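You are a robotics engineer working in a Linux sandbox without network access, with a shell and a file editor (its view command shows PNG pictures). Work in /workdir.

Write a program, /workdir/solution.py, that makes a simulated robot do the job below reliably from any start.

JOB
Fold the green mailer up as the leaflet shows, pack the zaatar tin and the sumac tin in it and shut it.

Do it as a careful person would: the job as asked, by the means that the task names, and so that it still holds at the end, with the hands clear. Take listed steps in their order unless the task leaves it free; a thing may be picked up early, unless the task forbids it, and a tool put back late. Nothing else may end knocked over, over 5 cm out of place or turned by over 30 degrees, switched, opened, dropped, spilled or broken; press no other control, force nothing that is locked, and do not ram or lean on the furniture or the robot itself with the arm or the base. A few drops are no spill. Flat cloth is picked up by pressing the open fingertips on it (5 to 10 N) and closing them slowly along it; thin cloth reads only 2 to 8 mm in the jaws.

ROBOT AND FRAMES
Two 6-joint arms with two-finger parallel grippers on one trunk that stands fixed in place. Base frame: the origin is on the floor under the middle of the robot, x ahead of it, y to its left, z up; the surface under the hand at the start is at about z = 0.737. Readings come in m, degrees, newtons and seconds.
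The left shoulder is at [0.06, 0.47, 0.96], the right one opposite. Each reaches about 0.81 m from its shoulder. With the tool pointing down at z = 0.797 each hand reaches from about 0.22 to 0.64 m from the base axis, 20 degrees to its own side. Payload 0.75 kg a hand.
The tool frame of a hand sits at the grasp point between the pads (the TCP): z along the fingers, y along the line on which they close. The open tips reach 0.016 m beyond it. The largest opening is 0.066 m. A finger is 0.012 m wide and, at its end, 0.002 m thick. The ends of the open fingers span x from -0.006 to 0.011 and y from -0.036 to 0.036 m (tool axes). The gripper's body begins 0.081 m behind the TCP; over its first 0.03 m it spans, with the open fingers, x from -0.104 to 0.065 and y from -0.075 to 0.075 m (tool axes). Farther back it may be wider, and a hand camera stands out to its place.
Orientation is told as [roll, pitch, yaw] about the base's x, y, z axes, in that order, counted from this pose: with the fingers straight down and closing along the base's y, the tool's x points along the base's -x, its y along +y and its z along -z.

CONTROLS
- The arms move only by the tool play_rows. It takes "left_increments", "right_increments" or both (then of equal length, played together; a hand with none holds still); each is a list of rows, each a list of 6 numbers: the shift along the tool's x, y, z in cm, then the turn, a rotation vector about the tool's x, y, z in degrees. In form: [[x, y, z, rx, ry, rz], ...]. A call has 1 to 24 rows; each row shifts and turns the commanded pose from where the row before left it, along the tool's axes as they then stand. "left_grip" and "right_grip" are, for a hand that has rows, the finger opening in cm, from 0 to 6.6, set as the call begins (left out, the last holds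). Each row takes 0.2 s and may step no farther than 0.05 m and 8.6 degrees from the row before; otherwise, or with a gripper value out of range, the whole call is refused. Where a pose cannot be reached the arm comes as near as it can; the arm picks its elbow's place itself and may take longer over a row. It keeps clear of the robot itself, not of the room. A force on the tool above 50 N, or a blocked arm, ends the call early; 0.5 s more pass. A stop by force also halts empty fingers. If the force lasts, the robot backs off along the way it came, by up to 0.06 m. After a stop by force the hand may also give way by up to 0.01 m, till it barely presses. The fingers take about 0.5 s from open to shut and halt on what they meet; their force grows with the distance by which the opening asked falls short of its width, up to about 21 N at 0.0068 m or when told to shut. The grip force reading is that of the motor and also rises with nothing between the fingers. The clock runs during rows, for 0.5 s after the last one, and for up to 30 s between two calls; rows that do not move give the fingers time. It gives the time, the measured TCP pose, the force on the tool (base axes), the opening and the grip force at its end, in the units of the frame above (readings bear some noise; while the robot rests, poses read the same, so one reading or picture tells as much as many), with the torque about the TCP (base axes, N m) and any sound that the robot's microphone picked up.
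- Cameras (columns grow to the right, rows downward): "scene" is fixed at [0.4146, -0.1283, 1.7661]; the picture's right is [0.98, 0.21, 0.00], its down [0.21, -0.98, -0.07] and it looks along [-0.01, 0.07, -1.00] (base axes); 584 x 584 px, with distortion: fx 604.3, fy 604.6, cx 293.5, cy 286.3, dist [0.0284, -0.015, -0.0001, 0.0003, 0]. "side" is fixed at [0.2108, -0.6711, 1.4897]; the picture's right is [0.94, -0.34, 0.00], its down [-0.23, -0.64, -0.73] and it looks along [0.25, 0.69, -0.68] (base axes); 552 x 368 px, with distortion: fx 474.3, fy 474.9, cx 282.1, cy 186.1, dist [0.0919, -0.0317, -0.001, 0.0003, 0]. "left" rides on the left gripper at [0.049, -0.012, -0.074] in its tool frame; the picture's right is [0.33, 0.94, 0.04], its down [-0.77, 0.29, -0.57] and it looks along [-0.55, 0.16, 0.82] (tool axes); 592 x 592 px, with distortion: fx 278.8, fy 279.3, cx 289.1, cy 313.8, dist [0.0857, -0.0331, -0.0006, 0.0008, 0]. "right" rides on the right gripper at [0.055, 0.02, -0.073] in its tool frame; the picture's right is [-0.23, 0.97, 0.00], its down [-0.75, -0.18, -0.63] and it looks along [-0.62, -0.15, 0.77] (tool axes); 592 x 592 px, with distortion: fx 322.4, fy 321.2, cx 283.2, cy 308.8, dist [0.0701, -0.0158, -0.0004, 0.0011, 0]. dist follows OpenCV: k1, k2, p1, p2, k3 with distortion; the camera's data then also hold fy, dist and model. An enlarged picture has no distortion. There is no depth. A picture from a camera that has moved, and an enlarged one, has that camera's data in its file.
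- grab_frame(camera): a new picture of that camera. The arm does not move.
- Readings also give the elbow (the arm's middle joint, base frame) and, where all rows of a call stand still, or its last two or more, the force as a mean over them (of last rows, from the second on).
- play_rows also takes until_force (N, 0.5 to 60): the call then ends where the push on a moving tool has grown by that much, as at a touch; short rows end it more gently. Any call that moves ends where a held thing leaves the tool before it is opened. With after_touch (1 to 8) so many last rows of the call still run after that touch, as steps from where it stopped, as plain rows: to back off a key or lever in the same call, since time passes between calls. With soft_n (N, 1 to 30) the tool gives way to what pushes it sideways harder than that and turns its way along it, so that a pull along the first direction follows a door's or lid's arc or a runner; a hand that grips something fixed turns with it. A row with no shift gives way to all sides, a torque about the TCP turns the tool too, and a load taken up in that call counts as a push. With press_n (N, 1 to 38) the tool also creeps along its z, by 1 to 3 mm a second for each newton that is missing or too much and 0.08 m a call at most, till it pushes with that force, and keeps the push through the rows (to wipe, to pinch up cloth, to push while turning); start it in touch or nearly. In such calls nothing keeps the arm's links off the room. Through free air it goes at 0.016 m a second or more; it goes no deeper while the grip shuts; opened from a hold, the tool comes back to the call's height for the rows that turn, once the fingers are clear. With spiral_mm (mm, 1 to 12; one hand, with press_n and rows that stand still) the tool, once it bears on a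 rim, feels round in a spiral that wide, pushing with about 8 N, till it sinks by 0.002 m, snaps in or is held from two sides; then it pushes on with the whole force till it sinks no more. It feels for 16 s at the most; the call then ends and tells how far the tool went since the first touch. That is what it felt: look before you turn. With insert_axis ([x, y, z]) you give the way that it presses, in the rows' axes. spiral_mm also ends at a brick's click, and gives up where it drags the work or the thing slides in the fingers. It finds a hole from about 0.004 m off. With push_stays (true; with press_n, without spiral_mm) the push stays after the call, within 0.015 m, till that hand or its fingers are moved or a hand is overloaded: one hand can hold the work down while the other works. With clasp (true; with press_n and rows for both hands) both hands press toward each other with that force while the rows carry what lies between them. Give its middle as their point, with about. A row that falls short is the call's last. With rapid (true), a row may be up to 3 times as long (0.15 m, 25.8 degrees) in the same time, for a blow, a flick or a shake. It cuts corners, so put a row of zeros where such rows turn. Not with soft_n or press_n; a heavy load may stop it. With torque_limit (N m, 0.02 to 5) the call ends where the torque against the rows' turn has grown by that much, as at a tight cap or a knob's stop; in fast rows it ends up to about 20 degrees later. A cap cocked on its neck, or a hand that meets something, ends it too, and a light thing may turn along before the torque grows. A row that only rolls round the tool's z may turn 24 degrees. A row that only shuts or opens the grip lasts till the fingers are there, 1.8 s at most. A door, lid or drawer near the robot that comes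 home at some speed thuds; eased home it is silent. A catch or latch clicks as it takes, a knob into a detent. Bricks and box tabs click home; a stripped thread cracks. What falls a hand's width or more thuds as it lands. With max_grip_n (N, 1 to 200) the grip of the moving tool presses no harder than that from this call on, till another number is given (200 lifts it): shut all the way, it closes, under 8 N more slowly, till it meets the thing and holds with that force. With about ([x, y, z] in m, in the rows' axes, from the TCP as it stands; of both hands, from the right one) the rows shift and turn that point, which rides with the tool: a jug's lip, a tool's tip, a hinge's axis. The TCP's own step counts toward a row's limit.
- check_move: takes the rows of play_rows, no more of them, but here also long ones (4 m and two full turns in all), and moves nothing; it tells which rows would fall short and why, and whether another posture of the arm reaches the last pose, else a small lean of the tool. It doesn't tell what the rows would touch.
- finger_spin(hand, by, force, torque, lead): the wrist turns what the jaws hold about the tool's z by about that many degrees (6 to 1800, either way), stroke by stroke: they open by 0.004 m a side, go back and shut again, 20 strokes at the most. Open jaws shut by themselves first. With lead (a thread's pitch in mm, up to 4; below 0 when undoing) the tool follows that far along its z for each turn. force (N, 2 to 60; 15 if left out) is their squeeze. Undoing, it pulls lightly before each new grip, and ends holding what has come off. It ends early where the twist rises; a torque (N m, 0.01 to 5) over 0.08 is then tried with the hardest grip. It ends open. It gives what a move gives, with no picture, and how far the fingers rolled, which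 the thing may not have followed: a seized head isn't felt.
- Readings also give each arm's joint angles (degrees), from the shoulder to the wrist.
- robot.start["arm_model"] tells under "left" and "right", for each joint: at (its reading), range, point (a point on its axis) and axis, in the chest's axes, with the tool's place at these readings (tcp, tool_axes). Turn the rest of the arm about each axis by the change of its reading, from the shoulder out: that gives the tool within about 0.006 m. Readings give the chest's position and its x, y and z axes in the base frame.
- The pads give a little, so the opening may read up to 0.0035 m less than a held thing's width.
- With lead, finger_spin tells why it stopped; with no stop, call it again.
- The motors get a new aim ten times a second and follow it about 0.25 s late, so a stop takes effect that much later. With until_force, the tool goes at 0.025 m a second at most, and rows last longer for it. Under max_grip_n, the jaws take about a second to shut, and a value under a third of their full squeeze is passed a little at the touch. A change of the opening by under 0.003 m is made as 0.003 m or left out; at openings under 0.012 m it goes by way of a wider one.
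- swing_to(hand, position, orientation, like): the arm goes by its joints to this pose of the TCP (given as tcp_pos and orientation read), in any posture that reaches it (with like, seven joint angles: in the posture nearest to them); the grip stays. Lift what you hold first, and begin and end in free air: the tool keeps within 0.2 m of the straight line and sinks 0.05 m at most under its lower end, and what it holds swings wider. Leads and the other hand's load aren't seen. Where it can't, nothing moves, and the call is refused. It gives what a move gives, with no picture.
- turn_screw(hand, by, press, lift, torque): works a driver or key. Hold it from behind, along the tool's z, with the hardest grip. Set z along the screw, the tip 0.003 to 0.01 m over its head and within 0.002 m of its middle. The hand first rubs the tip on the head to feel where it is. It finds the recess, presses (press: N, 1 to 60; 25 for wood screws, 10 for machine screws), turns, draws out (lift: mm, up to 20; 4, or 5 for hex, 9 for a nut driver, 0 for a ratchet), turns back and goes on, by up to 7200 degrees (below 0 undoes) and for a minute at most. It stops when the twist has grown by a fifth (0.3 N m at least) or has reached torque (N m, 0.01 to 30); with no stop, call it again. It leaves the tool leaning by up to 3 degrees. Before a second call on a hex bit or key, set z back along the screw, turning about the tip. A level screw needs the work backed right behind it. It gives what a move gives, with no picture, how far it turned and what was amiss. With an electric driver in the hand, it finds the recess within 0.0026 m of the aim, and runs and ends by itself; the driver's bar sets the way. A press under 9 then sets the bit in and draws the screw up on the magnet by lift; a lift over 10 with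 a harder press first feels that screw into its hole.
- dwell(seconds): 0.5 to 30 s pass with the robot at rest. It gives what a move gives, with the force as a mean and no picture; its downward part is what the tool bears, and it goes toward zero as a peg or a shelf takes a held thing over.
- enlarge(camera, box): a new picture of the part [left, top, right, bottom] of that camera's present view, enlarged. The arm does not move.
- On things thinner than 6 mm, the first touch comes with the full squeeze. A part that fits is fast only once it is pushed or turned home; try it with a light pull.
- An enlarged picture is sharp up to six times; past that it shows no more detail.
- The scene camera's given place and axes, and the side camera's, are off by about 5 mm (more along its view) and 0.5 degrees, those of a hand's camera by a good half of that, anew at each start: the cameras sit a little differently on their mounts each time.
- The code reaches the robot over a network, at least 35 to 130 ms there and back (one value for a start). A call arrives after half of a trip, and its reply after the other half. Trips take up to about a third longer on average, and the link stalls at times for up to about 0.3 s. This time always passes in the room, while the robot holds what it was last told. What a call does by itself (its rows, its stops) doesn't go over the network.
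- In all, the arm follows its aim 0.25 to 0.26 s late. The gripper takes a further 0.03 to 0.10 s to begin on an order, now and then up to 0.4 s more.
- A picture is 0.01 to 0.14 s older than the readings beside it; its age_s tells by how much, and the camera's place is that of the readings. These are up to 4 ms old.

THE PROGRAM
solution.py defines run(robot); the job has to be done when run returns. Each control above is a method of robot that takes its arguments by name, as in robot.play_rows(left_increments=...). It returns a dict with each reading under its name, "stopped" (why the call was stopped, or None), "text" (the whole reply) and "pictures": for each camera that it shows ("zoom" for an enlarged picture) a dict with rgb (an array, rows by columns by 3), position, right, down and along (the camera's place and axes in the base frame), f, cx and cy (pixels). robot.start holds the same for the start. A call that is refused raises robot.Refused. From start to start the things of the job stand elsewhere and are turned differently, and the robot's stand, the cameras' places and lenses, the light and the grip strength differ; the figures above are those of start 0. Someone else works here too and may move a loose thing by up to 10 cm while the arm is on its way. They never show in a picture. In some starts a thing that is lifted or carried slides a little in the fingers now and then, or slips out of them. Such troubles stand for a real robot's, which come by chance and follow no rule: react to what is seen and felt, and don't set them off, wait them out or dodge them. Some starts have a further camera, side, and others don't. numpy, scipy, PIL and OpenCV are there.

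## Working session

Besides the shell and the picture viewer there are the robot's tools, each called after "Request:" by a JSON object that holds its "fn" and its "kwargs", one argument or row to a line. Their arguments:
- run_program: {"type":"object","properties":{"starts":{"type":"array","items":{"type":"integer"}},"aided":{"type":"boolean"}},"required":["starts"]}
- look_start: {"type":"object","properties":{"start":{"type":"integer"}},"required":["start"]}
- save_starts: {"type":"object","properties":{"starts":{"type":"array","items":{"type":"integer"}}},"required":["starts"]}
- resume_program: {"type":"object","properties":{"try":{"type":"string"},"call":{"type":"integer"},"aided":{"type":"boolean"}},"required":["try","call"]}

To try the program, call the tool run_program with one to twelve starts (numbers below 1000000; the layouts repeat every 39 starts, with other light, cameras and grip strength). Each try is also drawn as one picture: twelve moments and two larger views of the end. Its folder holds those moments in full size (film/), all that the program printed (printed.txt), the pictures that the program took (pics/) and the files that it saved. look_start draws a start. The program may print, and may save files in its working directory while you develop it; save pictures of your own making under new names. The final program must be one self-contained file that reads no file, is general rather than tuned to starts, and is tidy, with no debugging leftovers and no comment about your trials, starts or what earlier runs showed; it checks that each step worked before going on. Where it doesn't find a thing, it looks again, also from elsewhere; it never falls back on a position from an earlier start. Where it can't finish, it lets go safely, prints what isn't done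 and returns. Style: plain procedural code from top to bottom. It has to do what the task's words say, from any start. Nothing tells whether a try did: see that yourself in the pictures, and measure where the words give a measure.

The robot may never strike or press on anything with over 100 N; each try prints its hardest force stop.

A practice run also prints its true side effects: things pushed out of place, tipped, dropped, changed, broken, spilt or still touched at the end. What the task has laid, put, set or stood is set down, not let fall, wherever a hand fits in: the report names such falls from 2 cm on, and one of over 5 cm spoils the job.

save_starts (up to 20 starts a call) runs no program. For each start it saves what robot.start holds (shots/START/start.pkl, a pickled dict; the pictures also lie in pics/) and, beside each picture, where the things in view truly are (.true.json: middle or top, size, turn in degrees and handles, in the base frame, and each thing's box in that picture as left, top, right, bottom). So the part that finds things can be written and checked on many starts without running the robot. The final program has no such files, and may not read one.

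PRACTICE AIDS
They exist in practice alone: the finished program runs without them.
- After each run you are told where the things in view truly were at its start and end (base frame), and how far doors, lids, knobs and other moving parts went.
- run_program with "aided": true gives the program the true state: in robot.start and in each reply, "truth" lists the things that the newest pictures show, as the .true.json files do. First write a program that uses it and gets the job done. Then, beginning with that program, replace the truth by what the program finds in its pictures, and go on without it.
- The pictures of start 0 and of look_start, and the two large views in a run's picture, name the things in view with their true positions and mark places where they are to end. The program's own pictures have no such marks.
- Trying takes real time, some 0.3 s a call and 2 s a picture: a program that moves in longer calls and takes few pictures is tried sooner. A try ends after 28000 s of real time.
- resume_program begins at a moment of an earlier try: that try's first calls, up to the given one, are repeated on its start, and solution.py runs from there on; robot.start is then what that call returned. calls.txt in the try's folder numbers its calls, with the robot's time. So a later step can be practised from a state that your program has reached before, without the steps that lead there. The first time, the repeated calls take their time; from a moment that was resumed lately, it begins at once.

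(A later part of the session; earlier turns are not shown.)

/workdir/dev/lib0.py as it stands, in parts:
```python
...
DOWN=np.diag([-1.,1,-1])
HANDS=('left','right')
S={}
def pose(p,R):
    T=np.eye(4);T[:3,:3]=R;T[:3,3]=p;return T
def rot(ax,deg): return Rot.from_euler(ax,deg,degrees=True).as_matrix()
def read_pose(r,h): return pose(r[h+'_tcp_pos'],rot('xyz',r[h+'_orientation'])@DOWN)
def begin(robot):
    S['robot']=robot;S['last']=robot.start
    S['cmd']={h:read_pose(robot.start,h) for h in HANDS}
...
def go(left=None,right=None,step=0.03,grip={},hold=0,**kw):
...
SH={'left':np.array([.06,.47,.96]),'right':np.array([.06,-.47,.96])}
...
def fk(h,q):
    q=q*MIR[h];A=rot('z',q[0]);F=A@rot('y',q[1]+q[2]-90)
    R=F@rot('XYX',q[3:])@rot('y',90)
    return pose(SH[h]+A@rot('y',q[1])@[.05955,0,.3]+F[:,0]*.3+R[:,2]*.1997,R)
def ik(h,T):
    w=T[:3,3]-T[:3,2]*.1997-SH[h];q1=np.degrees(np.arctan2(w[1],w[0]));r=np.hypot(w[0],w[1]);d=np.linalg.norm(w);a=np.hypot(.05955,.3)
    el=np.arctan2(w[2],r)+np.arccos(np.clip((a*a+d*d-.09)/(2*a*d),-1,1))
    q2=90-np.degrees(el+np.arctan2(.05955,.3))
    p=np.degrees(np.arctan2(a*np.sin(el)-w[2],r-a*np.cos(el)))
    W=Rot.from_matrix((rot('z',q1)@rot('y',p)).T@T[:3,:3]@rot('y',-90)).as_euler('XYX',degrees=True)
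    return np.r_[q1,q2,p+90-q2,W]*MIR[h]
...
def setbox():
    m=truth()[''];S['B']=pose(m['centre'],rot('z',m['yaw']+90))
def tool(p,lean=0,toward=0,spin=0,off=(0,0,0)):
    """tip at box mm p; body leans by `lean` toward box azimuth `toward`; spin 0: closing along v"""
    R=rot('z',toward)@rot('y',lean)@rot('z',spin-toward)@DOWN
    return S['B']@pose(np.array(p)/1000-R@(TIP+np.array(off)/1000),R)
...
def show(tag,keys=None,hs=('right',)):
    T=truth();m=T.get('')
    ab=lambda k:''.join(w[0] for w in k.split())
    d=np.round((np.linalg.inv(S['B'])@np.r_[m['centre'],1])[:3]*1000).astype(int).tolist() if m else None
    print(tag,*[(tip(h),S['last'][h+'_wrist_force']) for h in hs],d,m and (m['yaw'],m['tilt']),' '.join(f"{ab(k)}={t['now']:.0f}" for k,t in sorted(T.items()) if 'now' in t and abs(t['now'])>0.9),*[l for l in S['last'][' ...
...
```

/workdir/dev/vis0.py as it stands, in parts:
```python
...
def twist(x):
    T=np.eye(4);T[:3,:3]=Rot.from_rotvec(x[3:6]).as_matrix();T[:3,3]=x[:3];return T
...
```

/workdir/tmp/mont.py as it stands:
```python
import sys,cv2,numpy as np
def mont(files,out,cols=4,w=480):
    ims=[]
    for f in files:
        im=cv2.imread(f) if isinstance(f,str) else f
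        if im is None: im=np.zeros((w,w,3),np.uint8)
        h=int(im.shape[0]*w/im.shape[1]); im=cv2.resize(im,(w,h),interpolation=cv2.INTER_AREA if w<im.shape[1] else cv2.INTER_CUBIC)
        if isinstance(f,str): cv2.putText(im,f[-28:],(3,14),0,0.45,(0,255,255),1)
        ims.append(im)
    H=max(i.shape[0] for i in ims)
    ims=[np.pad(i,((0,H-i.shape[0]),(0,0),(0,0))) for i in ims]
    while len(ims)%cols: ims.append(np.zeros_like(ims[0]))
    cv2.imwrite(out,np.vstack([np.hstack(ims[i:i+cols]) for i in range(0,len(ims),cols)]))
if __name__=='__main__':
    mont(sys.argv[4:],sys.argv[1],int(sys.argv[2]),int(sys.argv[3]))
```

Request:
{"fn": "run_program", "kwargs": {
  "starts": [32],
  "aided": true
}}

```text
start 32: the program ran to its end; ended at 20 s after 17 calls; force stops 2, the hardest at 60 N; side effects: the hand isn't clear of parcel; picture: runs/006_start32/film.png
truly, at the start (base frame, m): green mailer middle [0.32, -0.071, 0.746], turned -88.0 degrees; zaatar tin middle [0.363, 0.271, 0.769], turned -41.0 degrees; green mailer inside top [0.324, -0.071, 0.747], turned -88.0 degrees; sumac tin middle [0.301, 0.223, 0.769], turned 101.0 degrees; narrow beech board middle [0.34, 0.245, 0.749], turned -74.0 degrees; green mailer left inner wall middle [0.314, 0.111, 0.746], turned to 0.0 degrees (shut 90.0, open 0.0); green mailer left wall top middle [0.315, 0.081, 0.746], turned to 0.0 degrees (shut 90.0, open 0.0); green mailer left back ear middle [0.402, 0.048, 0.746], turned to 0.0 degrees (shut 90.0, open 0.0); green mailer left outer wall middle [0.316, 0.05, 0.746], turned to -0.0 degrees (shut 90.0, open 0.0); green mailer front wall middle [0.234, -0.074, 0.746], turned to 0.0 degrees (shut 90.0, open 0.0); green mailer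 left lid wing middle [0.49, 0.037, 0.746], turned to 0.0 degrees (shut 90.0, open 0.0); green mailer left front ear middle [0.231, 0.042, 0.746], turned to -0.0 degrees (shut 90.0, open 0.0); green mailer back wall middle [0.407, -0.068, 0.746], turned to -0.0 degrees (shut 90.0, open 0.0); green mailer right front ear middle [0.239, -0.19, 0.746], turned to -0.0 degrees (shut 90.0, open 0.0); green mailer right outer wall middle [0.324, -0.192, 0.746], turned to -0.0 degrees (shut 90.0, open 0.0); green mailer right wall top middle [0.325, -0.223, 0.746], turned to 0.0 degrees (shut 90.0, open 0.0)
truly, at the end (base frame, m): green mailer middle [0.326, -0.067, 0.746], turned -90.0 degrees; zaatar tin middle [0.363, 0.271, 0.769], turned -41.0 degrees; green mailer inside top [0.33, -0.067, 0.747], turned -90.0 degrees; sumac tin middle [0.301, 0.223, 0.769], turned 101.0 degrees; green mailer right inner wall middle [0.326, -0.249, 0.746], turned to 0.0 degrees (shut 90.0, open 0.0); green mailer right wall top middle [0.326, -0.219, 0.746], turned to 0.0 degrees (shut 90.0, open 0.0); green mailer back wall middle [0.412, -0.067, 0.746], turned to -0.0 degrees (shut 90.0, open 0.0); green mailer right outer wall middle [0.326, -0.188, 0.746], turned to -0.0 degrees (shut 90.0, open 0.0); green mailer front wall middle [0.239, -0.067, 0.746], turned to 0.0 degrees (shut 90.0, open 0.0); green mailer left outer wall middle [0.325, 0.054, 0.746], turned to -0.0 degrees (shut 90.0, open 0.0); green mailer left back ear middle [0.411, 0.049, 0.746], turned to 0.0 degrees (shut 90.0, open 0.0); green mailer right back ear middle [0.411, -0.183, 0.746], turned to 0.0 degrees (shut 90.0, open 0.0); green mailer right front ear middle [0.24, -0.183, 0.746], turned to 0.0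 degrees (shut 90.0, open 0.0); green mailer left front ear middle [0.24, 0.049, 0.746], turned to 0.0 degrees (shut 90.0, open 0.0); green mailer left wall top middle [0.325, 0.085, 0.746], turned to 0.0 degrees (shut 90.0, open 0.0); green mailer left inner wall middle [0.325, 0.115, 0.746], turned to 0.0 degrees (shut 90.0, open 0.0)
truly, parts that move: green mailer left inner wall turns from 90 (shut) to 0 (open) degrees: 0 at the start, 0 to 0 on the way, 0 at the end; green mailer left wall top turns from 90 (shut) to 0 (open) degrees: 0 at the start, 0 to 0 on the way, 0 at the end; green mailer left back ear turns from 90 (shut) to 0 (open) degrees: 0 at the start, 0 to 0 on the way, 0 at the end; green mailer left outer wall turns from 90 (shut) to 0 (open) degrees: -0 at the start, -0 to -0 on the way, -0 at the end; green mailer front wall turns from 90 (shut) to 0 (open) degrees: 0 at the start, 0 to 0 on the way, 0 at the end; green mailer left lid wing turns from 90 (shut) to 0 (open) degrees: 0 at the start, 0 to 0 on the way, 0 at the end; green mailer left front ear turns from 90 (shut) to 0 (open) degrees: -0 at the start, -0 to -0 on the way, 0 at the end; green mailer back wall turns from 90 (shut) to 0 (open) degrees: -0 at the start, -0 to -0 on the way, -0 at the end
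down ([5.1, 14.7, 3.7], [-3.7, 6.8, 14.3]) ([-1.5, -223.0, 0.8], [-7.5, -6.0, 20.6]) [4, -8, 0] (-88.0, 0) 
-218 ([-1.4, -223.1, 0.6], [-12.2, -19.8, 28.7]) [4, -8, 0] (-88.0, 0) 
-212 ([-1.2, -223.1, 0.5], [-14.7, -25.7, 31.7]) [4, -9, 0] (-88.0, 0) 
STOPPED stopped in row 2 (right hand): the force on the tool passed its limit at 55 N (the readings are from after the stop); the commanded pose is now the measured one
-208 ([-1.4, -222.6, 0.9], [-1.1, 0.1, 3.5]) [5, -9, 0] (-88.0, 0) 
STOPPED stopped in row 6 (right hand): the force on the tool passed its limit at 60 N (the readings are from after the stop); the commanded pose is now the measured one
-204 ([-1.0, -222.4, 0.8], [-2.5, -1.3, 5.7]) [5, -9, 0] (-88.0, 0) 
2 ([-4.1, -204.7, 1.3], [-1.6, -0.9, -0.8]) [6, 4, 0] (-90.0, 0) 
5 ([-4.7, -203.7, 4.0], [-0.7, -0.5, -5.5]) [6, 4, 0] (-90.0, 0) 
8 ([-3.9, -201.3, 9.0], [0.5, -0.2, -5.5]) [6, 4, 0] (-90.0, 0) 
12 ([-3.3, -198.0, 15.7], [0.0, -0.7, -5.0]) [6, 4, 0] (-90.0, 0) 
20 ([-4.0, -191.1, 27.9], [-0.2, 0.0, -5.6]) [6, 4, 0] (-90.0, 0) 
30 ([-4.8, -178.9, 40.5], [-0.2, 0.3, -4.1]) [6, 4, 0] (-90.0, 0)
```

```bash
cd /workdir
cat > dev/e4.py <<'E'
import pickle
def run(robot):
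    begin(robot);D=[]
    rng=np.random.default_rng(0)
    def log(r): D.append(({h:S['cmd'][h].copy() for h in HANDS},{k:v for k,v in r.items() if k not in('truth','text')}))
    for c in range(6):
        T={h:pose([rng.uniform(.3,.42),sg*rng.uniform(.15,.3),rng.uniform(.9,.95)],rot('z',rng.uniform(-40,40))@rot('xy',[-sg*rng.uniform(0,30),rng.uniform(-20,10)])@DOWN) for h,sg in(('left',1),('right',-1))}
        if c>=3:
            T['left']=pose([.33,rng.uniform(-.1,0),.88],rot('x',-30)@DOWN);T['right'][1,3]-=.17
        log(go(**T,hold=3,grip={'left':0,'right':0}))
        for i in range(10):
            q={h:ik(h,S['cmd'][h])+rng.normal(size=6)*rng.choice([.3,1,2]) for h in HANDS}
            log(go(**{h:fk(h,q[h]) for h in HANDS},step=0.008,hold=4))
    pickle.dump(D,open('log.pkl','wb'))
E
cat dev/lib0.py dev/e4.py > solution.py; python3 tmp/mont.py tmp/m.png 3 450 $(ls runs/006_start32/pics/*.png | tail -5| head -3)
```

```text
(no output)
```

Request:
{"fn": "run_program", "kwargs": {
  "starts": [32,27],
  "aided": true
}}

```text
start 32: the program ran to its end; ended at 141 s after 66 calls; force stops 0; side effects: none; picture: runs/007_start32/film.png
truly, at the start (base frame, m): green mailer middle [0.32, -0.071, 0.746], turned -88.0 degrees; zaatar tin middle [0.363, 0.271, 0.769], turned -41.0 degrees; green mailer inside top [0.324, -0.071, 0.747], turned -88.0 degrees; sumac tin middle [0.301, 0.223, 0.769], turned 101.0 degrees; narrow beech board middle [0.34, 0.245, 0.749], turned -74.0 degrees; green mailer left inner wall middle [0.314, 0.111, 0.746], turned to 0.0 degrees (shut 90.0, open 0.0); green mailer left wall top middle [0.315, 0.081, 0.746], turned to 0.0 degrees (shut 90.0, open 0.0); green mailer left back ear middle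 [0.402, 0.048, 0.746], turned to 0.0 degrees (shut 90.0, open 0.0); green mailer left outer wall middle [0.316, 0.05, 0.746], turned to -0.0 degrees (shut 90.0, open 0.0); green mailer front wall middle [0.234, -0.074, 0.746], turned to 0.0 degrees (shut 90.0, open 0.0); green mailer left lid wing middle [0.49, 0.037, 0.746], turned to 0.0 degrees (shut 90.0, open 0.0); green mailer left front ear middle [0.231, 0.042, 0.746], turned to -0.0 degrees (shut 90.0, open 0.0); green mailer back wall middle [0.407, -0.068, 0.746], turned to -0.0 degrees (shut 90.0, open 0.0); green mailer right front ear middle [0.239, -0.19, 0.746], turned to -0.0 degrees (shut 90.0, open 0.0); green mailer right outer wall middle [0.324, -0.192, 0.746], turned to -0.0 degrees (shut 90.0, open 0.0); green mailer right wall top middle [0.325, -0.223, 0.746], turned to 0.0 degrees (shut 90.0, open 0.0)
truly, at the end (base frame, m): green mailer middle [0.32, -0.071, 0.746], turned -88.0 degrees; zaatar tin middle [0.363, 0.271, 0.769], turned -41.0 degrees; green mailer inside top [0.324, -0.071, 0.747], turned -88.0 degrees; sumac tin middle [0.301, 0.223, 0.769], turned 101.0 degrees; green mailer front wall middle [0.234, -0.074, 0.746], turned to 0.0 degrees (shut 90.0, open 0.0); green mailer right outer wall middle [0.324, -0.192, 0.746], turned to -0.0 degrees (shut 90.0, open 0.0); green mailer right front ear middle [0.239, -0.19, 0.746], turned to -0.0 degrees (shut 90.0, open 0.0); green mailer back wall middle [0.407, -0.068, 0.746], turned to -0.0 degrees (shut 90.0, open 0.0); green mailer right wall top middle [0.325, -0.223, 0.746], turned to 0.0 degrees (shut 90.0, open 0.0); green mailer left outer wall middle [0.316, 0.05, 0.746], turned to -0.0 degrees (shut 90.0, open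 0.0); green mailer left front ear middle [0.231, 0.042, 0.746], turned to -0.0 degrees (shut 90.0, open 0.0); green mailer right back ear middle [0.409, -0.184, 0.746], turned to 0.0 degrees (shut 90.0, open 0.0); green mailer right inner wall middle [0.326, -0.253, 0.746], turned to 0.0 degrees (shut 90.0, open 0.0); green mailer left wall top middle [0.315, 0.081, 0.746], turned to 0.0 degrees (shut 90.0, open 0.0); green mailer left back ear middle [0.402, 0.048, 0.746], turned to 0.0 degrees (shut 90.0, open 0.0); green mailer left inner wall middle [0.314, 0.111, 0.746], turned to 0.0 degrees (shut 90.0, open 0.0)
truly, parts that move: green mailer left inner wall turns from 90 (shut) to 0 (open) degrees: 0 at the start, 0 to 0 on the way, 0 at the end; green mailer left wall top turns from 90 (shut) to 0 (open) degrees: 0 at the start, 0 to 0 on the way, 0 at the end; green mailer left back ear turns from 90 (shut) to 0 (open) degrees: 0 at the start, 0 to 0 on the way, 0 at the end; green mailer left outer wall turns from 90 (shut) to 0 (open) degrees: -0 at the start, -0 to -0 on the way, -0 at the end; green mailer front wall turns from 90 (shut) to 0 (open) degrees: 0 at the start, 0 to 0 on the way, 0 at the end; green mailer left lid wing turns from 90 (shut) to 0 (open) degrees: 0 at the start, 0 to 0 on the way, 0 at the end; green mailer left front ear turns from 90 (shut) to 0 (open) degrees: -0 at the start, -0 to -0 on the way, -0 at the end; green mailer back wall turns from 90 (shut) to 0 (open) degrees: -0 at the start, -0 to -0 on the way, -0 at the end

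start 27: the program ran to its end; ended at 138 s after 66 calls; force stops 0; side effects: none; picture: runs/007_start27/film.png
truly, at the start (base frame, m): green mailer middle [0.327, -0.068, 0.741], turned -85.0 degrees; zaatar tin middle [0.282, 0.284, 0.764], turned -113.0 degrees; green mailer inside top [0.331, -0.067, 0.742], turned -85.0 degrees; sumac tin middle [0.355, 0.295, 0.764], turned 153.0 degrees; green mailer front wall middle [0.241, -0.075, 0.741], turned to 0.0 degrees (shut 90.0, open 0.0); narrow beech board middle [0.328, 0.286, 0.744], turned 80.0 degrees; green mailer left outer wall middle [0.317, 0.053, 0.741], turned to -0.0 degrees (shut 90.0, open 0.0); green mailer left front ear middle [0.233, 0.041, 0.741], turned to -0.0 degrees (shut 90.0, open 0.0); green mailer back wall middle [0.414, -0.061, 0.741], turned to -0.0 degrees (shut 90.0, open 0.0); green mailer left wall top middle [0.315, 0.084, 0.741], turned to 0.0 degrees (shut 90.0, open 0.0); green mailer right front ear middle [0.252, -0.19, 0.741], turned to -0.0 degrees (shut 90.0, open 0.0); green mailer right outer wall middle [0.337, -0.188, 0.741], turned to -0.0 degrees (shut 90.0, open 0.0); green mailer left back ear middle [0.403, 0.055, 0.741], turned to 0.0 degrees (shut 90.0, open 0.0); green mailer left inner wall middle [0.312, 0.114, 0.741], turned to 0.0 degrees (shut 90.0, open 0.0); green mailer right wall top middle [0.34, -0.219, 0.741], turned to 0.0 degrees (shut 90.0, open 0.0); green mailer right back ear middle [0.422, -0.176, 0.741], turned to 0.0 degrees (shut 90.0, open 0.0)
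truly, at the end (base frame, m): green mailer middle [0.327, -0.068, 0.741], turned -85.0 degrees; zaatar tin middle [0.282, 0.284, 0.764], turned -113.0 degrees; green mailer inside top [0.331, -0.067, 0.742], turned -85.0 degrees; sumac tin middle [0.355, 0.295, 0.764], turned 153.0 degrees; green mailer front wall middle [0.241, -0.075, 0.741], turned to 0.0 degrees (shut 90.0, open 0.0); green mailer right front ear middle [0.252, -0.19, 0.741], turned to -0.0 degrees (shut 90.0, open 0.0); green mailer right outer wall middle [0.337, -0.188, 0.741], turned to -0.0 degrees (shut 90.0, open 0.0); green mailer right wall top middle [0.34, -0.219, 0.741], turned to 0.0 degrees (shut 90.0, open 0.0); green mailer back wall middle [0.414, -0.061, 0.741], turned to -0.0 degrees (shut 90.0, open 0.0); green mailer left front ear middle [0.233, 0.041, 0.741], turned to -0.0 degrees (shut 90.0, open 0.0); green mailer left outer wall middle [0.317, 0.053, 0.741], turned to -0.0 degrees (shut 90.0, open 0.0); green mailer right back ear middle [0.422, -0.176, 0.741], turned to 0.0 degrees (shut 90.0, open 0.0); green mailer right inner wall middle [0.342, -0.249, 0.741], turned to 0.0 degrees (shut 90.0, open 0.0); green mailer left wall top middle [0.315, 0.084, 0.741], turned to 0.0 degrees (shut 90.0, open 0.0); green mailer left back ear middle [0.403, 0.055, 0.741], turned to 0.0 degrees (shut 90.0, open 0.0); green mailer left inner wall middle [0.312, 0.114, 0.741], turned to 0.0 degrees (shut 90.0, open 0.0)
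truly, parts that move: green mailer front wall turns from 90 (shut) to 0 (open) degrees: 0 at the start, 0 to 0 on the way, 0 at the end; green mailer left outer wall turns from 90 (shut) to 0 (open) degrees: -0 at the start, -0 to -0 on the way, -0 at the end; green mailer left front ear turns from 90 (shut) to 0 (open) degrees: -0 at the start, -0 to -0 on the way, -0 at the end; green mailer back wall turns from 90 (shut) to 0 (open) degrees: -0 at the start, -0 to -0 on the way, -0 at the end; green mailer left wall top turns from 90 (shut) to 0 (open) degrees: 0 at the start, 0 to 0 on the way, 0 at the end; green mailer right front ear turns from 90 (shut) to 0 (open) degrees: -0 at the start, -0 to -0 on the way, -0 at the end; green mailer right outer wall turns from 90 (shut) to 0 (open) degrees: -0 at the start, -0 to -0 on the way, -0 at the end; green mailer left back ear turns from 90 (shut) to 0 (open) degrees: 0 at the start, 0 to 0 on the way, 0 at the end
```

View /workdir/tmp/m.png

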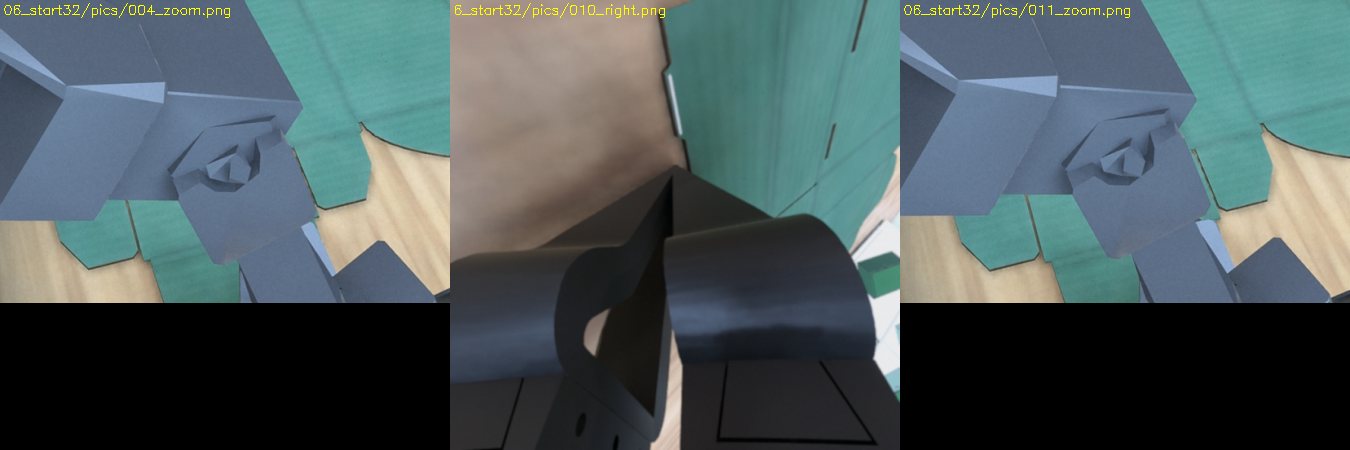

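```bash
cd /workdir; cat >> dev/lib0.py <<'E'
def jac(h,q,p=np.zeros(3)):
    T=fk(h,q);J=[]
    for d in np.eye(6)*0.01:
        U=fk(h,q+d);J.append(np.r_[(U-T)[:3]@np.r_[p,1],Rot.from_matrix(U[:3,:3]@T[:3,:3].T).as_rotvec()]/np.radians(.01))
    return np.array(J).T
E
cat > tmp/j.py <<'E'
import sys,pickle;sys.path[:0]=['dev']
from lib0 import *
np.set_printoptions(suppress=True,precision=2,linewidth=200)
img=np.full((4*200,6*220,3),255,np.uint8);k=0
for s in(32,27):
  D=pickle.load(open(f'runs/007_start{s}/log.pkl','rb'))
  for h in HANDS:
    C=np.array([ik(h,c[h]) for c,r in D]);Q=np.array([np.delete(r[h+'_joint angles'],2) for c,r in D]);E=C-Q
    Q2=np.array([ik(h,read_pose(r,h)) for c,r in D])
    tau=np.array([-jac(h,q).T@np.r_[r[h+'_wrist_force'],r[h+'_torque']] for q,(c,r) in zip(Q,D)])
    dQ=np.diff(Q,axis=0,prepend=Q[:1])
    P=np.array([np.polyfit(E[:,j],tau[:,j],1) for j in range(6)])
    print(s,h,'K Nm/deg',P[:,0],'zero',-P[:,1]/P[:,0],'res',(tau-E*P[:,0]-P[:,1]).std(0),'ikres',(Q2-Q).std(0))
    up=np.array([[E[dQ[:,j]>.25,j].mean(),E[dQ[:,j]>.25,j].std()] for j in range(6)]);dn=np.array([[E[dQ[:,j]<-.25,j].mean(),E[dQ[:,j]<-.25,j].std()] for j in range(6)])
    print('   up',up[:,0],up[:,1],'dn',dn[:,0],dn[:,1])
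    for j in range(6):
        o=np.array([j*220+110,k*200+100]);cv2.line(img,tuple(o-[100,0]),tuple(o+[100,0]),(0,0,0));cv2.line(img,tuple(o-[0,90]),tuple(o+[0,90]),(0,0,0))
        for i,(x,y) in enumerate(zip(dQ[:,j],E[:,j])): cv2.circle(img,(int(o[0]+np.clip(x,-4,4)*25),int(o[1]-y*60)),2,(255,0,0) if i<33 else (0,0,255),-1)
    k+=1
cv2.imwrite('tmp/m.png',img)
E
python3 tmp/j.py
```

```text
32 left K Nm/deg [0.   0.98 2.92 0.07 1.2  0.04] zero [21.18  0.    0.01  0.2  -0.36 -0.21] res [0.47 0.8  1.22 0.16 1.   0.04] ikres [0.03 0.04 0.05 0.07 0.06 0.07]
   up [ 0.11  0.28  0.4   0.43 -0.1  -0.12] [0.1  0.12 0.24 0.36 0.25 0.29] dn [-0.12 -1.04 -0.31  0.21 -0.41 -0.24] [0.09 0.33 0.23 0.38 0.21 0.28]
32 right K Nm/deg [0.49 0.73 2.69 0.08 0.66 0.02] zero [ 0.14  0.17 -0.08 -1.33 -0.57  0.54] res [0.36 0.55 0.93 0.17 0.76 0.04] ikres [0.04 0.04 0.04 0.07 0.06 0.08]
   up [ 0.36  0.37  0.26 -0.67 -0.16  0.8 ] [0.12 0.15 0.22 0.29 0.18 0.28] dn [ 0.05 -0.81 -0.36 -0.84 -0.41  0.57] [0.12 0.19 0.18 0.31 0.21 0.33]
27 left K Nm/deg [-0.32  0.91  1.64  0.13  0.07  0.01] zero [ 0.1  -0.11  0.07  0.34 -2.15 -0.5 ] res [0.45 0.67 1.24 0.14 0.95 0.05] ikres [0.04 0.04 0.05 0.06 0.05 0.06]
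   up [ 0.08  0.17  0.28  0.67 -0.13 -0.15] [0.19 0.17 0.32 0.31 0.37 0.31] dn [-0.1  -1.12 -0.23  0.37 -0.4  -0.28] [0.1  0.37 0.36 0.29 0.23 0.26]
27 right K Nm/deg [0.38 0.73 2.55 0.14 0.03 0.01] zero [ 0.11  0.25 -0.27 -1.25 -6.27 -0.63] res [0.34 0.66 0.91 0.22 0.84 0.04] ikres [0.04 0.04 0.04 0.06 0.04 0.07]
   up [ 0.38  0.4   0.17 -0.63  0.    0.69] [0.14 0.22 0.27 0.24 0.23 0.28] dn [ 0.06 -0.74 -0.66 -0.86 -0.34  0.47] [0.16 0.28 0.2  0.27 0.28 0.31]
```

View /workdir/tmp/m.png

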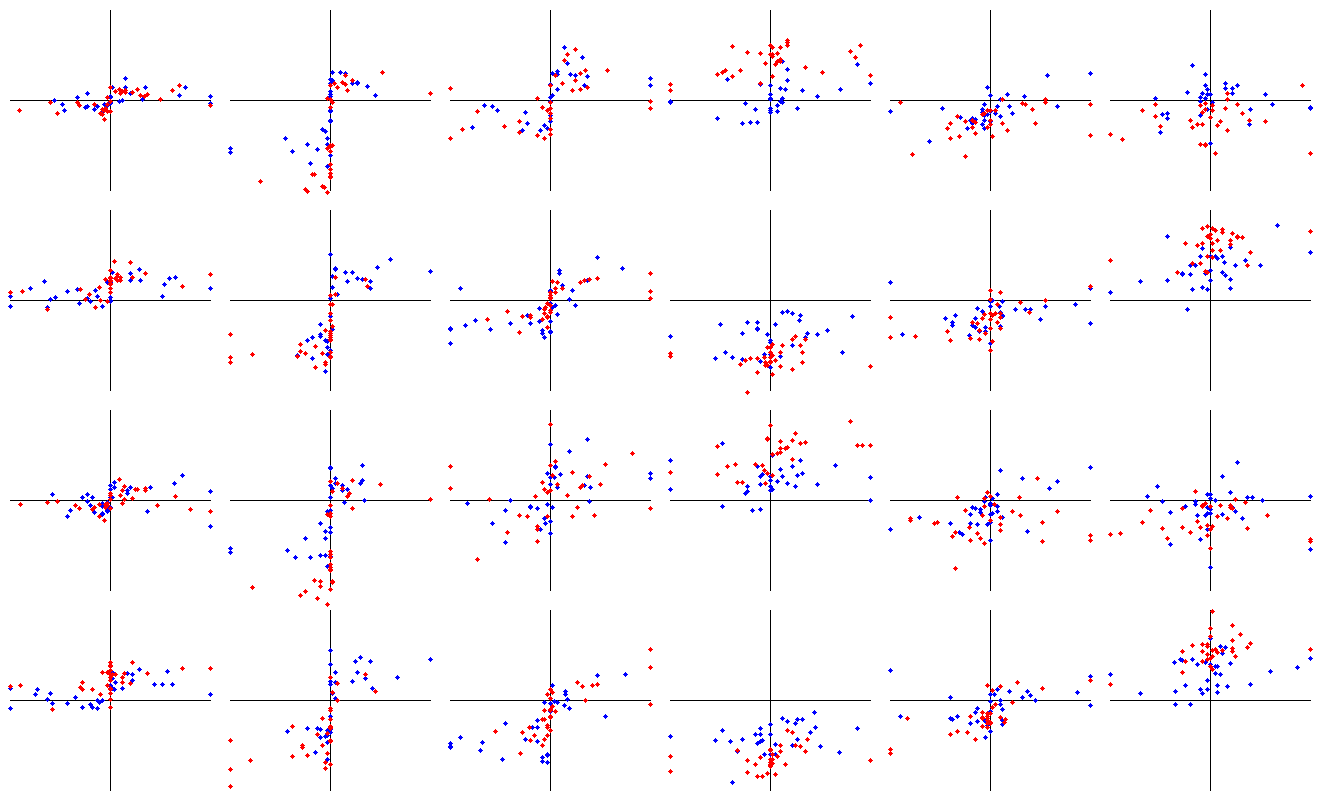

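```bash
cd /workdir; cat > tmp/j.py <<'E'
import sys,pickle;sys.path[:0]=['dev']
from lib0 import *
from vis0 import twist,least_squares
np.set_printoptions(suppress=True,precision=2,linewidth=200)
for s in(32,27):
  D=pickle.load(open(f'runs/007_start{s}/log.pkl','rb'));st=pickle.load(open(f'shots/{s}/start.pkl','rb'))
  for h in HANDS:
    Q=np.array([ik(h,read_pose(r,h)) for c,r in D]);T0=read_pose(st,h)
    dQ=np.diff(Q,axis=0,prepend=ik(h,T0)[None])
    Ef=lambda x:np.array([ik(h,T0@twist(x)@np.linalg.inv(T0)@c[h]) for c,r in D])-Q
    def res(x):
        E=Ef(x[:6]);return ((E-np.sign(dQ)*x[6:12]-np.array([0,x[12],x[13],0,0,0]))*(abs(dQ)>.2)).ravel()
    r=least_squares(res,np.zeros(14));E=Ef(r.x[:6]);X=T0@twist(r.x)
    print(s,h,st[h+'_orientation'],(X-T0)[:3,3]*1000,Rot.from_matrix(X[:3,:3]@DOWN).as_euler('xyz',degrees=True),r.x[6:],r.fun.reshape(-1,6).std(0))
    if s==32 and h=='right':
        C=E+Q
        for i in range(1,20): print(C[i]-C[i-1],E[i],D[i][1][h+'_wrist_force'],D[i][1][h+'_torque'])
E
python3 tmp/j.py
```

```text
32 left [0.5, 0.8, 0.0] [ 0.79 -0.59  9.4 ] [-0.27 -0.21 -0.04] [ 0.12  0.69  0.36  0.1   0.16  0.05 -1.34 -0.52] [0.08 0.13 0.22 0.2  0.2  0.26]
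32 right [-0.8, 0.4, 0.2] [-0.79 -0.69  8.23] [ 0.06 -0.18  0.37] [ 0.16  0.54  0.26  0.09  0.15  0.09 -0.71 -0.3 ] [0.11 0.2  0.18 0.17 0.17 0.19]
[ 0.32 -0.04  0.41 -0.21  0.1   0.27] [ 0.19 -0.08 -0.47 -0.24  0.39  0.03] [-0.6, 0.0, 0.6] [0.02, -0.2, -0.18]
[-0.15  0.54  0.21  0.36 -0.65 -0.13] [ 0.12 -0.09 -0.36 -0.25 -0.08  0.22] [1.7, -0.5, 2.6] [-0.06, 0.18, 0.12]
[-0.28  1.46  1.95  1.75  1.33  0.39] [-0.18 -0.25  0.08  0.3   0.36  0.1 ] [0.4, -0.5, 2.9] [-0.06, -0.21, -0.05]
[-2.39 -1.29 -0.87 -2.32  3.47 -1.01] [-0.12 -1.23 -0.77 -0.29  0.42 -0.12] [1.3, 0.6, -5.4] [0.04, -0.16, -0.15]
[ 0.69  0.99 -0.62  1.82 -1.31 -0.64] [ 0.24 -0.43 -0.51  0.15 -0.16 -0.03] [-1.3, -1.7, 0.3] [-0.01, 0.17, 0.14]
[-2.53  1.29  1.15  2.62 -1.47  3.38] [-0.08 -0.03 -0.39 -0.18  0.15  0.65] [-0.2, -0.7, 2.8] [-0.01, 0.15, 0.16]
[-1.23 -2.66 -2.79  1.03  1.99 -0.33] [-0.05 -1.41 -0.8  -0.11  0.12  0.22] [1.4, 0.6, -5.2] [-0.08, -0.03, 0.01]
[-0.17  0.04 -0.02  0.06  0.21 -0.23] [-0.19 -1.25 -0.74  0.06  0.35 -0.2 ] [2.2, 1.5, -3.8] [-0.11, -0.14, -0.08]
[-0.43 -0.03 -0.23 -0.42  0.08 -0.18] [-0.01 -1.31 -0.57 -0.38  0.11  0.05] [0.9, -0.1, -3.2] [-0.01, -0.11, -0.17]
[ 2.81  2.26 -4.73  2.41  0.68  0.92] [ 0.18 -0.14 -0.71  0.15  0.18 -0.04] [-4.8, -0.7, -0.1] [-0.1, -0.13, -0.08]
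[ 23.2    2.45  -5.5  -22.01  -4.65  86.02] [ 0.09 -0.13 -0.88 -0.08  0.45  0.16] [-4.9, -3.9, -1.0] [0.11, -0.14, -0.08]
[-0.61 -1.06 -0.47  3.65 -0.08  0.17] [-0.26 -1.26 -0.56  0.32  0.03 -0.19] [2.7, 2.2, -2.9] [-0.09, 0.07, 0.11]
[ 1.22 -0.31 -2.94  2.08 -3.87 -0.48] [ 0.23 -1.51 -0.52 -0.01 -0.4   0.09] [1.4, 0.5, -2.6] [-0.11, 0.22, 0.04]
[ 1.4   0.34 -0.47 -1.96 -1.33  1.09] [ 0.4  -1.16 -0.82 -0.51 -0.18  0.42] [-0.2, -0.7, -1.8] [-0.06, 0.22, 0.1]
[-1.35 -1.22 -3.21  1.5   1.63 -0.96] [-0.22 -1.52 -0.66  0.32  0.12 -0.27] [-0.8, 1.0, -3.9] [0.09, -0.2, -0.11]
[ 0.58 -0.2   0.57 -0.02 -0.56 -0.87] [ 0.28 -1.48 -0.05  0.3  -0.33 -0.24] [4.4, 4.8, 0.6] [-0.14, 0.12, 0.13]
[ 2.01 -0.32 -0.94 -2.03 -1.42 -2.94] [ 0.12 -1.46 -0.62  0.18 -0.28 -0.32] [1.3, 0.1, -1.9] [-0.07, 0.19, 0.07]
[-1.14  1.31 -0.35  0.88 -0.48  1.75] [-0.19 -0.22 -0.8  -0.1  -0.11 -0.01] [-3.8, -4.2, 0.5] [-0.12, 0.1, 0.06]
[ 2.14 -1.86  1.62  1.67 -1.34  0.34] [-0.01 -1.5  -0.    0.29 -0.14 -0.34] [6.6, 6.3, 0.6] [-0.15, 0.12, 0.16]
27 left [0.6, 0.7, -0.1] [ 0.15 -0.2   5.88] [ 0.24 -0.16 -0.13] [ 0.08  0.65  0.24  0.12  0.13  0.05 -0.93 -0.56] [0.14 0.18 0.31 0.19 0.28 0.25]
27 right [-0.8, 0.4, 0.3] [-1.22 -1.02  8.  ] [ 0.05 -0.14  0.36] [ 0.16  0.52  0.39  0.13  0.19  0.08 -0.79 -0.26] [0.1  0.18 0.21 0.15 0.21 0.19]
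```

```bash
cd /workdir; cat > tmp/j.py <<'E'
import sys,pickle;sys.path[:0]=['dev']
from lib0 import *
from vis0 import twist,least_squares
np.set_printoptions(suppress=True,precision=2,linewidth=200)
for s in(32,27):
  D=pickle.load(open(f'runs/007_start{s}/log.pkl','rb'));st=pickle.load(open(f'shots/{s}/start.pkl','rb'))
  for h in HANDS:
    Q=np.array([ik(h,read_pose(r,h)) for c,r in D]);T0=read_pose(st,h);Js=np.array([jac(h,q) for q in Q])
    Qp=np.r_[ik(h,T0)[None],Q[:-1]]
    reach=np.array([np.linalg.norm((c[h][:3,3]-c[h][:3,2]*.2-SH[h])[:2]) for c,r in D])-.4
    Cf=lambda x:np.array([ik(h,T0@twist(x)@np.linalg.inv(T0)@c[h]) for c,r in D])
    def res(x):
        C=Cf(x[:6]*.001);hi=np.tile(x[6:12],(len(C),1));lo=-hi
        hi[:,1]+=x[14]*reach;lo[:,1]=x[12]+x[15]*reach;lo[:,2]=x[13]
        P=np.clip(Qp,C-hi,C-lo)
        return (np.einsum('nij,nj->ni',Js,np.radians(P-Q))*[1000,1000,1000,57.3,57.3,57.3]).ravel()
    r=least_squares(res,np.r_[np.zeros(6),.15,.3,.3,.1,.1,.1,-.8,-.3,0,0],loss='soft_l1');X=T0@twist(r.x*.001)
    print(s,h,(X-T0)[:3,3]*1000,Rot.from_matrix(X[:3,:3]@DOWN).as_euler('xyz',degrees=True),r.x[6:],r.fun.reshape(-1,6).std(0))
E
python3 tmp/j.py
```

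```text
32 left [ 0.86 -0.38  8.15] [-0.13 -0.19 -0.17] [ 0.15 -0.47 -0.02  0.1   0.18  0.17 -1.82 -0.84 -0.24 -4.39] [0.78 0.71 0.9  0.15 0.17 0.15]
32 right [ 0.01 -0.48  8.4 ] [-0.01 -0.23  0.39] [ 0.16 -0.15 -0.15  0.09  0.2   0.12 -1.5  -0.81 -0.64 -4.09] [0.66 0.52 1.03 0.15 0.24 0.16]
27 left [-0.03  1.05  7.47] [-0.04 -0.34 -0.31] [ 0.12 -0.65  0.07  0.1   0.26  0.15 -2.   -0.64 -1.07 -4.23] [1.01 1.09 1.13 0.18 0.2  0.16]
27 right [-0.6  -0.8   8.72] [ 0.02 -0.38  0.45] [ 0.17 -0.2  -0.16  0.06  0.17  0.1  -1.54 -0.98  0.15 -3.94] [0.77 0.71 0.96 0.14 0.23 0.16]
```

```bash
cd /workdir; cat >> dev/lib0.py <<'E'
def swing(h,T):
    r=S['robot'].swing_to(hand=h,position=T[:3,3].tolist(),orientation=Rot.from_matrix(T[:3,:3]@DOWN).as_euler('xyz',degrees=True).tolist())
    S['last']=r;S['cmd'][h]=T;return r
def shifted(T,d):
    T=T.copy();T[:3,3]+=np.array(d)/1000;return T
E
cat > dev/e4.py <<'E'
import pickle
def run(robot):
    begin(robot);setbox();D=[]
    rng=np.random.default_rng(0)
    def log(r,tag): D.append(({h:S['cmd'][h].copy() for h in HANDS},{k:v for k,v in r.items() if k not in('truth','text')},tag))
    P={'left':tool((130,185,0),20,115,0),'right':tool((60,-250,0),10,-120,0)}
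    for h in HANDS: swing(h,shifted(P[h],(0,0,100)))
    for c in range(24):
        d=rng.uniform(-1,1,3)*[40,40,30]+[0,0,90]
        log(go(**{h:shifted(P[h],d) for h in HANDS},hold=2,grip={'left':0,'right':0},step=0.015),'free')
    go(**{h:shifted(P[h],(0,0,20)) for h in HANDS})
    for z in(10,6,4,2,0,-2,-4,-6,-8):
        log(go(**{h:shifted(P[h],(0,0,z)) for h in HANDS},hold=3,step=.005),'down');show(z,hs=HANDS)
    for c in range(24):
        d=rng.uniform(-1,1,3)*[5,5,3]+[0,0,-7];R=rot('xyz',rng.normal(size=3)*.6)
        log(go(**{h:shifted(P[h],d)@pose([0,0,0],R) for h in HANDS},hold=4),'press')
    pickle.dump(D,open('log.pkl','wb'))
    go(**{h:shifted(P[h],(0,0,50)) for h in HANDS})
E
cat dev/lib0.py dev/e4.py > solution.py
```

```text
(no output)
```

Request:
{"fn": "run_program", "kwargs": {
  "starts": [32],
  "aided": true
}}

```text
start 32: the program ran to its end; ended at 102 s after 61 calls; force stops 1, the hardest at 54 N; side effects: none; picture: runs/008_start32/film.png
truly, at the start (base frame, m): green mailer middle [0.32, -0.071, 0.746], turned -88.0 degrees; zaatar tin middle [0.363, 0.271, 0.769], turned -41.0 degrees; green mailer inside top [0.324, -0.071, 0.747], turned -88.0 degrees; sumac tin middle [0.301, 0.223, 0.769], turned 101.0 degrees; narrow beech board middle [0.34, 0.245, 0.749], turned -74.0 degrees; green mailer left inner wall middle [0.314, 0.111, 0.746], turned to 0.0 degrees (shut 90.0, open 0.0); green mailer left wall top middle [0.315, 0.081, 0.746], turned to 0.0 degrees (shut 90.0, open 0.0); green mailer left back ear middle [0.402, 0.048, 0.746], turned to 0.0 degrees (shut 90.0, open 0.0); green mailer left outer wall middle [0.316, 0.05, 0.746], turned to -0.0 degrees (shut 90.0, open 0.0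); green mailer front wall middle [0.234, -0.074, 0.746], turned to 0.0 degrees (shut 90.0, open 0.0); green mailer left lid wing middle [0.49, 0.037, 0.746], turned to 0.0 degrees (shut 90.0, open 0.0); green mailer left front ear middle [0.231, 0.042, 0.746], turned to -0.0 degrees (shut 90.0, open 0.0); green mailer back wall middle [0.407, -0.068, 0.746], turned to -0.0 degrees (shut 90.0, open 0.0); green mailer right front ear middle [0.239, -0.19, 0.746], turned to -0.0 degrees (shut 90.0, open 0.0); green mailer right outer wall middle [0.324, -0.192, 0.746], turned to -0.0 degrees (shut 90.0, open 0.0); green mailer right wall top middle [0.325, -0.223, 0.746], turned to 0.0 degrees (shut 90.0, open 0.0)
truly, at the end (base frame, m): green mailer middle [0.32, -0.071, 0.746], turned -88.0 degrees; zaatar tin middle [0.363, 0.271, 0.769], turned -41.0 degrees; green mailer inside top [0.324, -0.071, 0.747], turned -88.0 degrees; sumac tin middle [0.301, 0.223, 0.769], turned 101.0 degrees; green mailer right inner wall middle [0.326, -0.253, 0.746], turned to 0.0 degrees (shut 90.0, open 0.0); green mailer left back ear middle [0.402, 0.048, 0.746], turned to 0.0 degrees (shut 90.0, open 0.0); green mailer left lid wing middle [0.49, 0.037, 0.746], turned to 0.0 degrees (shut 90.0, open 0.0); green mailer right wall top middle [0.325, -0.223, 0.746], turned to 0.0 degrees (shut 90.0, open 0.0); green mailer left inner wall middle [0.314, 0.111, 0.746], turned to 0.0 degrees (shut 90.0, open 0.0); green mailer left wall top middle [0.315, 0.081, 0.746], turned to 0.0 degrees (shut 90.0, open 0.0); green mailer right back ear middle [0.409, -0.184, 0.746], turned to 0.0 degrees (shut 90.0, open 0.0); green mailer right outer wall middle [0.324, -0.192, 0.746],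 turned to -0.0 degrees (shut 90.0, open 0.0); green mailer left outer wall middle [0.316, 0.05, 0.746], turned to -0.0 degrees (shut 90.0, open 0.0); narrow beech board middle [0.34, 0.245, 0.749], turned -74.0 degrees; green mailer right lid wing middle [0.496, -0.168, 0.746], turned to 0.0 degrees (shut 90.0, open 0.0); green mailer right front ear middle [0.239, -0.19, 0.746], turned to -0.0 degrees (shut 90.0, open 0.0)
truly, parts that move: green mailer left inner wall turns from 90 (shut) to 0 (open) degrees: 0 at the start, 0 to 0 on the way, 0 at the end; green mailer left wall top turns from 90 (shut) to 0 (open) degrees: 0 at the start, 0 to 0 on the way, 0 at the end; green mailer left back ear turns from 90 (shut) to 0 (open) degrees: 0 at the start, 0 to 0 on the way, 0 at the end; green mailer left outer wall turns from 90 (shut) to 0 (open) degrees: -0 at the start, -0 to -0 on the way, -0 at the end; green mailer front wall turns from 90 (shut) to 0 (open) degrees: 0 at the start, 0 to 0 on the way, 0 at the end; green mailer left lid wing turns from 90 (shut) to 0 (open) degrees: 0 at the start, 0 to 0 on the way, 0 at the end; green mailer left front ear turns from 90 (shut) to 0 (open) degrees: -0 at the start, -0 to -0 on the way, -0 at the end; green mailer back wall turns from 90 (shut) to 0 (open) degrees: -0 at the start, -0 to -0 on the way, -0 at the end
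10 ([123.1, 189.1, 2.0], [-4.7, 2.5, 2.4]) ([55.2, -251.7, 7.3], [-3.0, -0.9, 3.2]) [0, 0, 0] (-88.0, 0) 
6 ([122.8, 189.4, -1.4], [-6.8, 5.6, 5.6]) ([55.5, -251.7, 3.5], [-2.7, -0.7, 2.8]) [0, 0, 0] (-88.0, 0) 
4 ([122.8, 189.2, -1.4], [-7.0, 5.9, 8.1]) ([55.1, -251.8, 2.0], [-1.6, -0.4, 3.4]) [0, 0, 0] (-88.0, 0) 
2 ([122.9, 189.2, -1.5], [-9.2, 7.8, 11.5]) ([55.5, -251.4, 0.1], [-3.0, -0.4, 2.2]) [0, 0, 0] (-88.0, 0) 
0 ([123.1, 189.1, -1.6], [-9.2, 8.9, 16.3]) ([56.2, -251.6, -1.1], [-2.2, -2.1, 8.0]) [0, 0, 0] (-88.0, 0) 
-2 ([123.2, 189.0, -1.8], [-12.0, 11.0, 19.4]) ([56.4, -251.7, -1.3], [-6.4, -3.8, 16.9]) [0, 0, 0] (-88.0, 0) 
-4 ([123.3, 188.9, -1.9], [-14.5, 13.4, 23.6]) ([56.6, -251.7, -1.4], [-6.9, -5.2, 24.0]) [0, 0, 0] (-88.0, 0) 
-6 ([123.4, 188.8, -2.0], [-15.2, 14.6, 26.8]) ([56.7, -251.7, -1.5], [-12.3, -5.9, 29.9]) [0, 0, 0] (-88.0, 0) 
-8 ([123.6, 188.6, -2.1], [-18.8, 18.1, 31.0]) ([56.8, -251.8, -1.6], [-12.8, -7.0, 37.4]) [0, 0, 0] (-88.0, 0) 
STOPPED stopped in row 3 (right hand): the force on the tool passed its limit at 54 N (the readings are from after the stop); the commanded pose is now the measured one
```

```bash
cd /workdir; cat > tmp/j.py <<'E'
import sys,pickle;sys.path[:0]=['dev']
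from lib0 import *
np.set_printoptions(suppress=True,precision=2,linewidth=200)
img=np.full((2*300,6*220,3),255,np.uint8);k=0
D=pickle.load(open(f'runs/008_start32/log.pkl','rb'))
for h in HANDS:
    C=np.array([ik(h,c[h]) for c,r,t in D]);Q=np.array([ik(h,read_pose(r,h)) for c,r,t in D]);E=C-Q
    tau=np.array([-jac(h,q).T@np.r_[r[h+'_wrist_force'],r[h+'_torque']] for q,(c,r,t) in zip(Q,D)])
    dQ=np.diff(Q,axis=0,prepend=Q[:1]);fr=np.array([t=='free' for c,r,t in D])
    P=np.array([np.polyfit(E[~fr,j],tau[~fr,j],1) for j in range(6)])
    print(h,Q[-1],'K Nm/deg',P[:,0],'zero',-P[:,1]/P[:,0],'res',(tau-E*P[:,0]-P[:,1])[~fr].std(0),'scale',abs(tau).max(0))
    up=np.array([[E[fr&(dQ[:,j]>.25),j].mean(),E[fr&(dQ[:,j]>.25),j].std()] for j in range(6)]);dn=np.array([[E[fr&(dQ[:,j]<-.25),j].mean(),E[fr&(dQ[:,j]<-.25),j].std()] for j in range(6)])
    print('   up',up[:,0],up[:,1],'dn',dn[:,0],dn[:,1])
    for j in range(6):
        o=np.array([j*220+110,k*300+150]);cv2.line(img,tuple(o-[100,0]),tuple(o+[100,0]),(0,0,0));cv2.line(img,tuple(o-[0,140]),tuple(o+[0,140]),(0,0,0))
        for i,(x,y) in enumerate(zip(E[:,j],tau[:,j])): cv2.circle(img,(int(o[0]+x*50),int(o[1]-y*140/abs(tau[:,j]).max())),2,(255,0,0) if fr[i] else (0,0,255),-1)
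    k+=1
cv2.imwrite('tmp/m.png',img)
E
python3 tmp/j.py
```

```text
left [38.77 39.52 94.21 18.91 28.32 25.86] K Nm/deg [1.13 3.79 2.97 0.25 2.09 0.06] zero [ 0.1  -0.55 -0.13  0.29  0.26 -0.62] res [0.31 1.99 1.03 0.14 1.02 0.07] scale [1.1  9.92 4.88 0.45 5.06 0.13]
   up [ 0.08 -0.23 -0.15  0.12  0.45  0.19] [0.09 0.1  0.18 0.11 0.11 0.14] dn [-0.17 -1.79 -1.21 -0.12  0.03 -0.04] [0.07 0.14 0.2  0.09 0.17 0.17]
right [ 20.65  23.71 123.75  15.42  26.1    5.01] K Nm/deg [1.22 3.91 3.54 0.17 1.39 0.03] zero [-0.05 -0.48 -0.03 -0.2   0.59 -0.52] res [0.25 1.43 0.78 0.16 0.87 0.06] scale [1.22 9.72 3.7  0.41 3.34 0.13]
   up [ 0.2  -0.25 -0.19  0.06  0.41  0.24] [0.11 0.12 0.1  0.06 0.15 0.11] dn [-0.07 -1.34 -0.95 -0.14  0.02 -0.04] [0.12 0.1  0.12 0.08 0.07 0.14]
```

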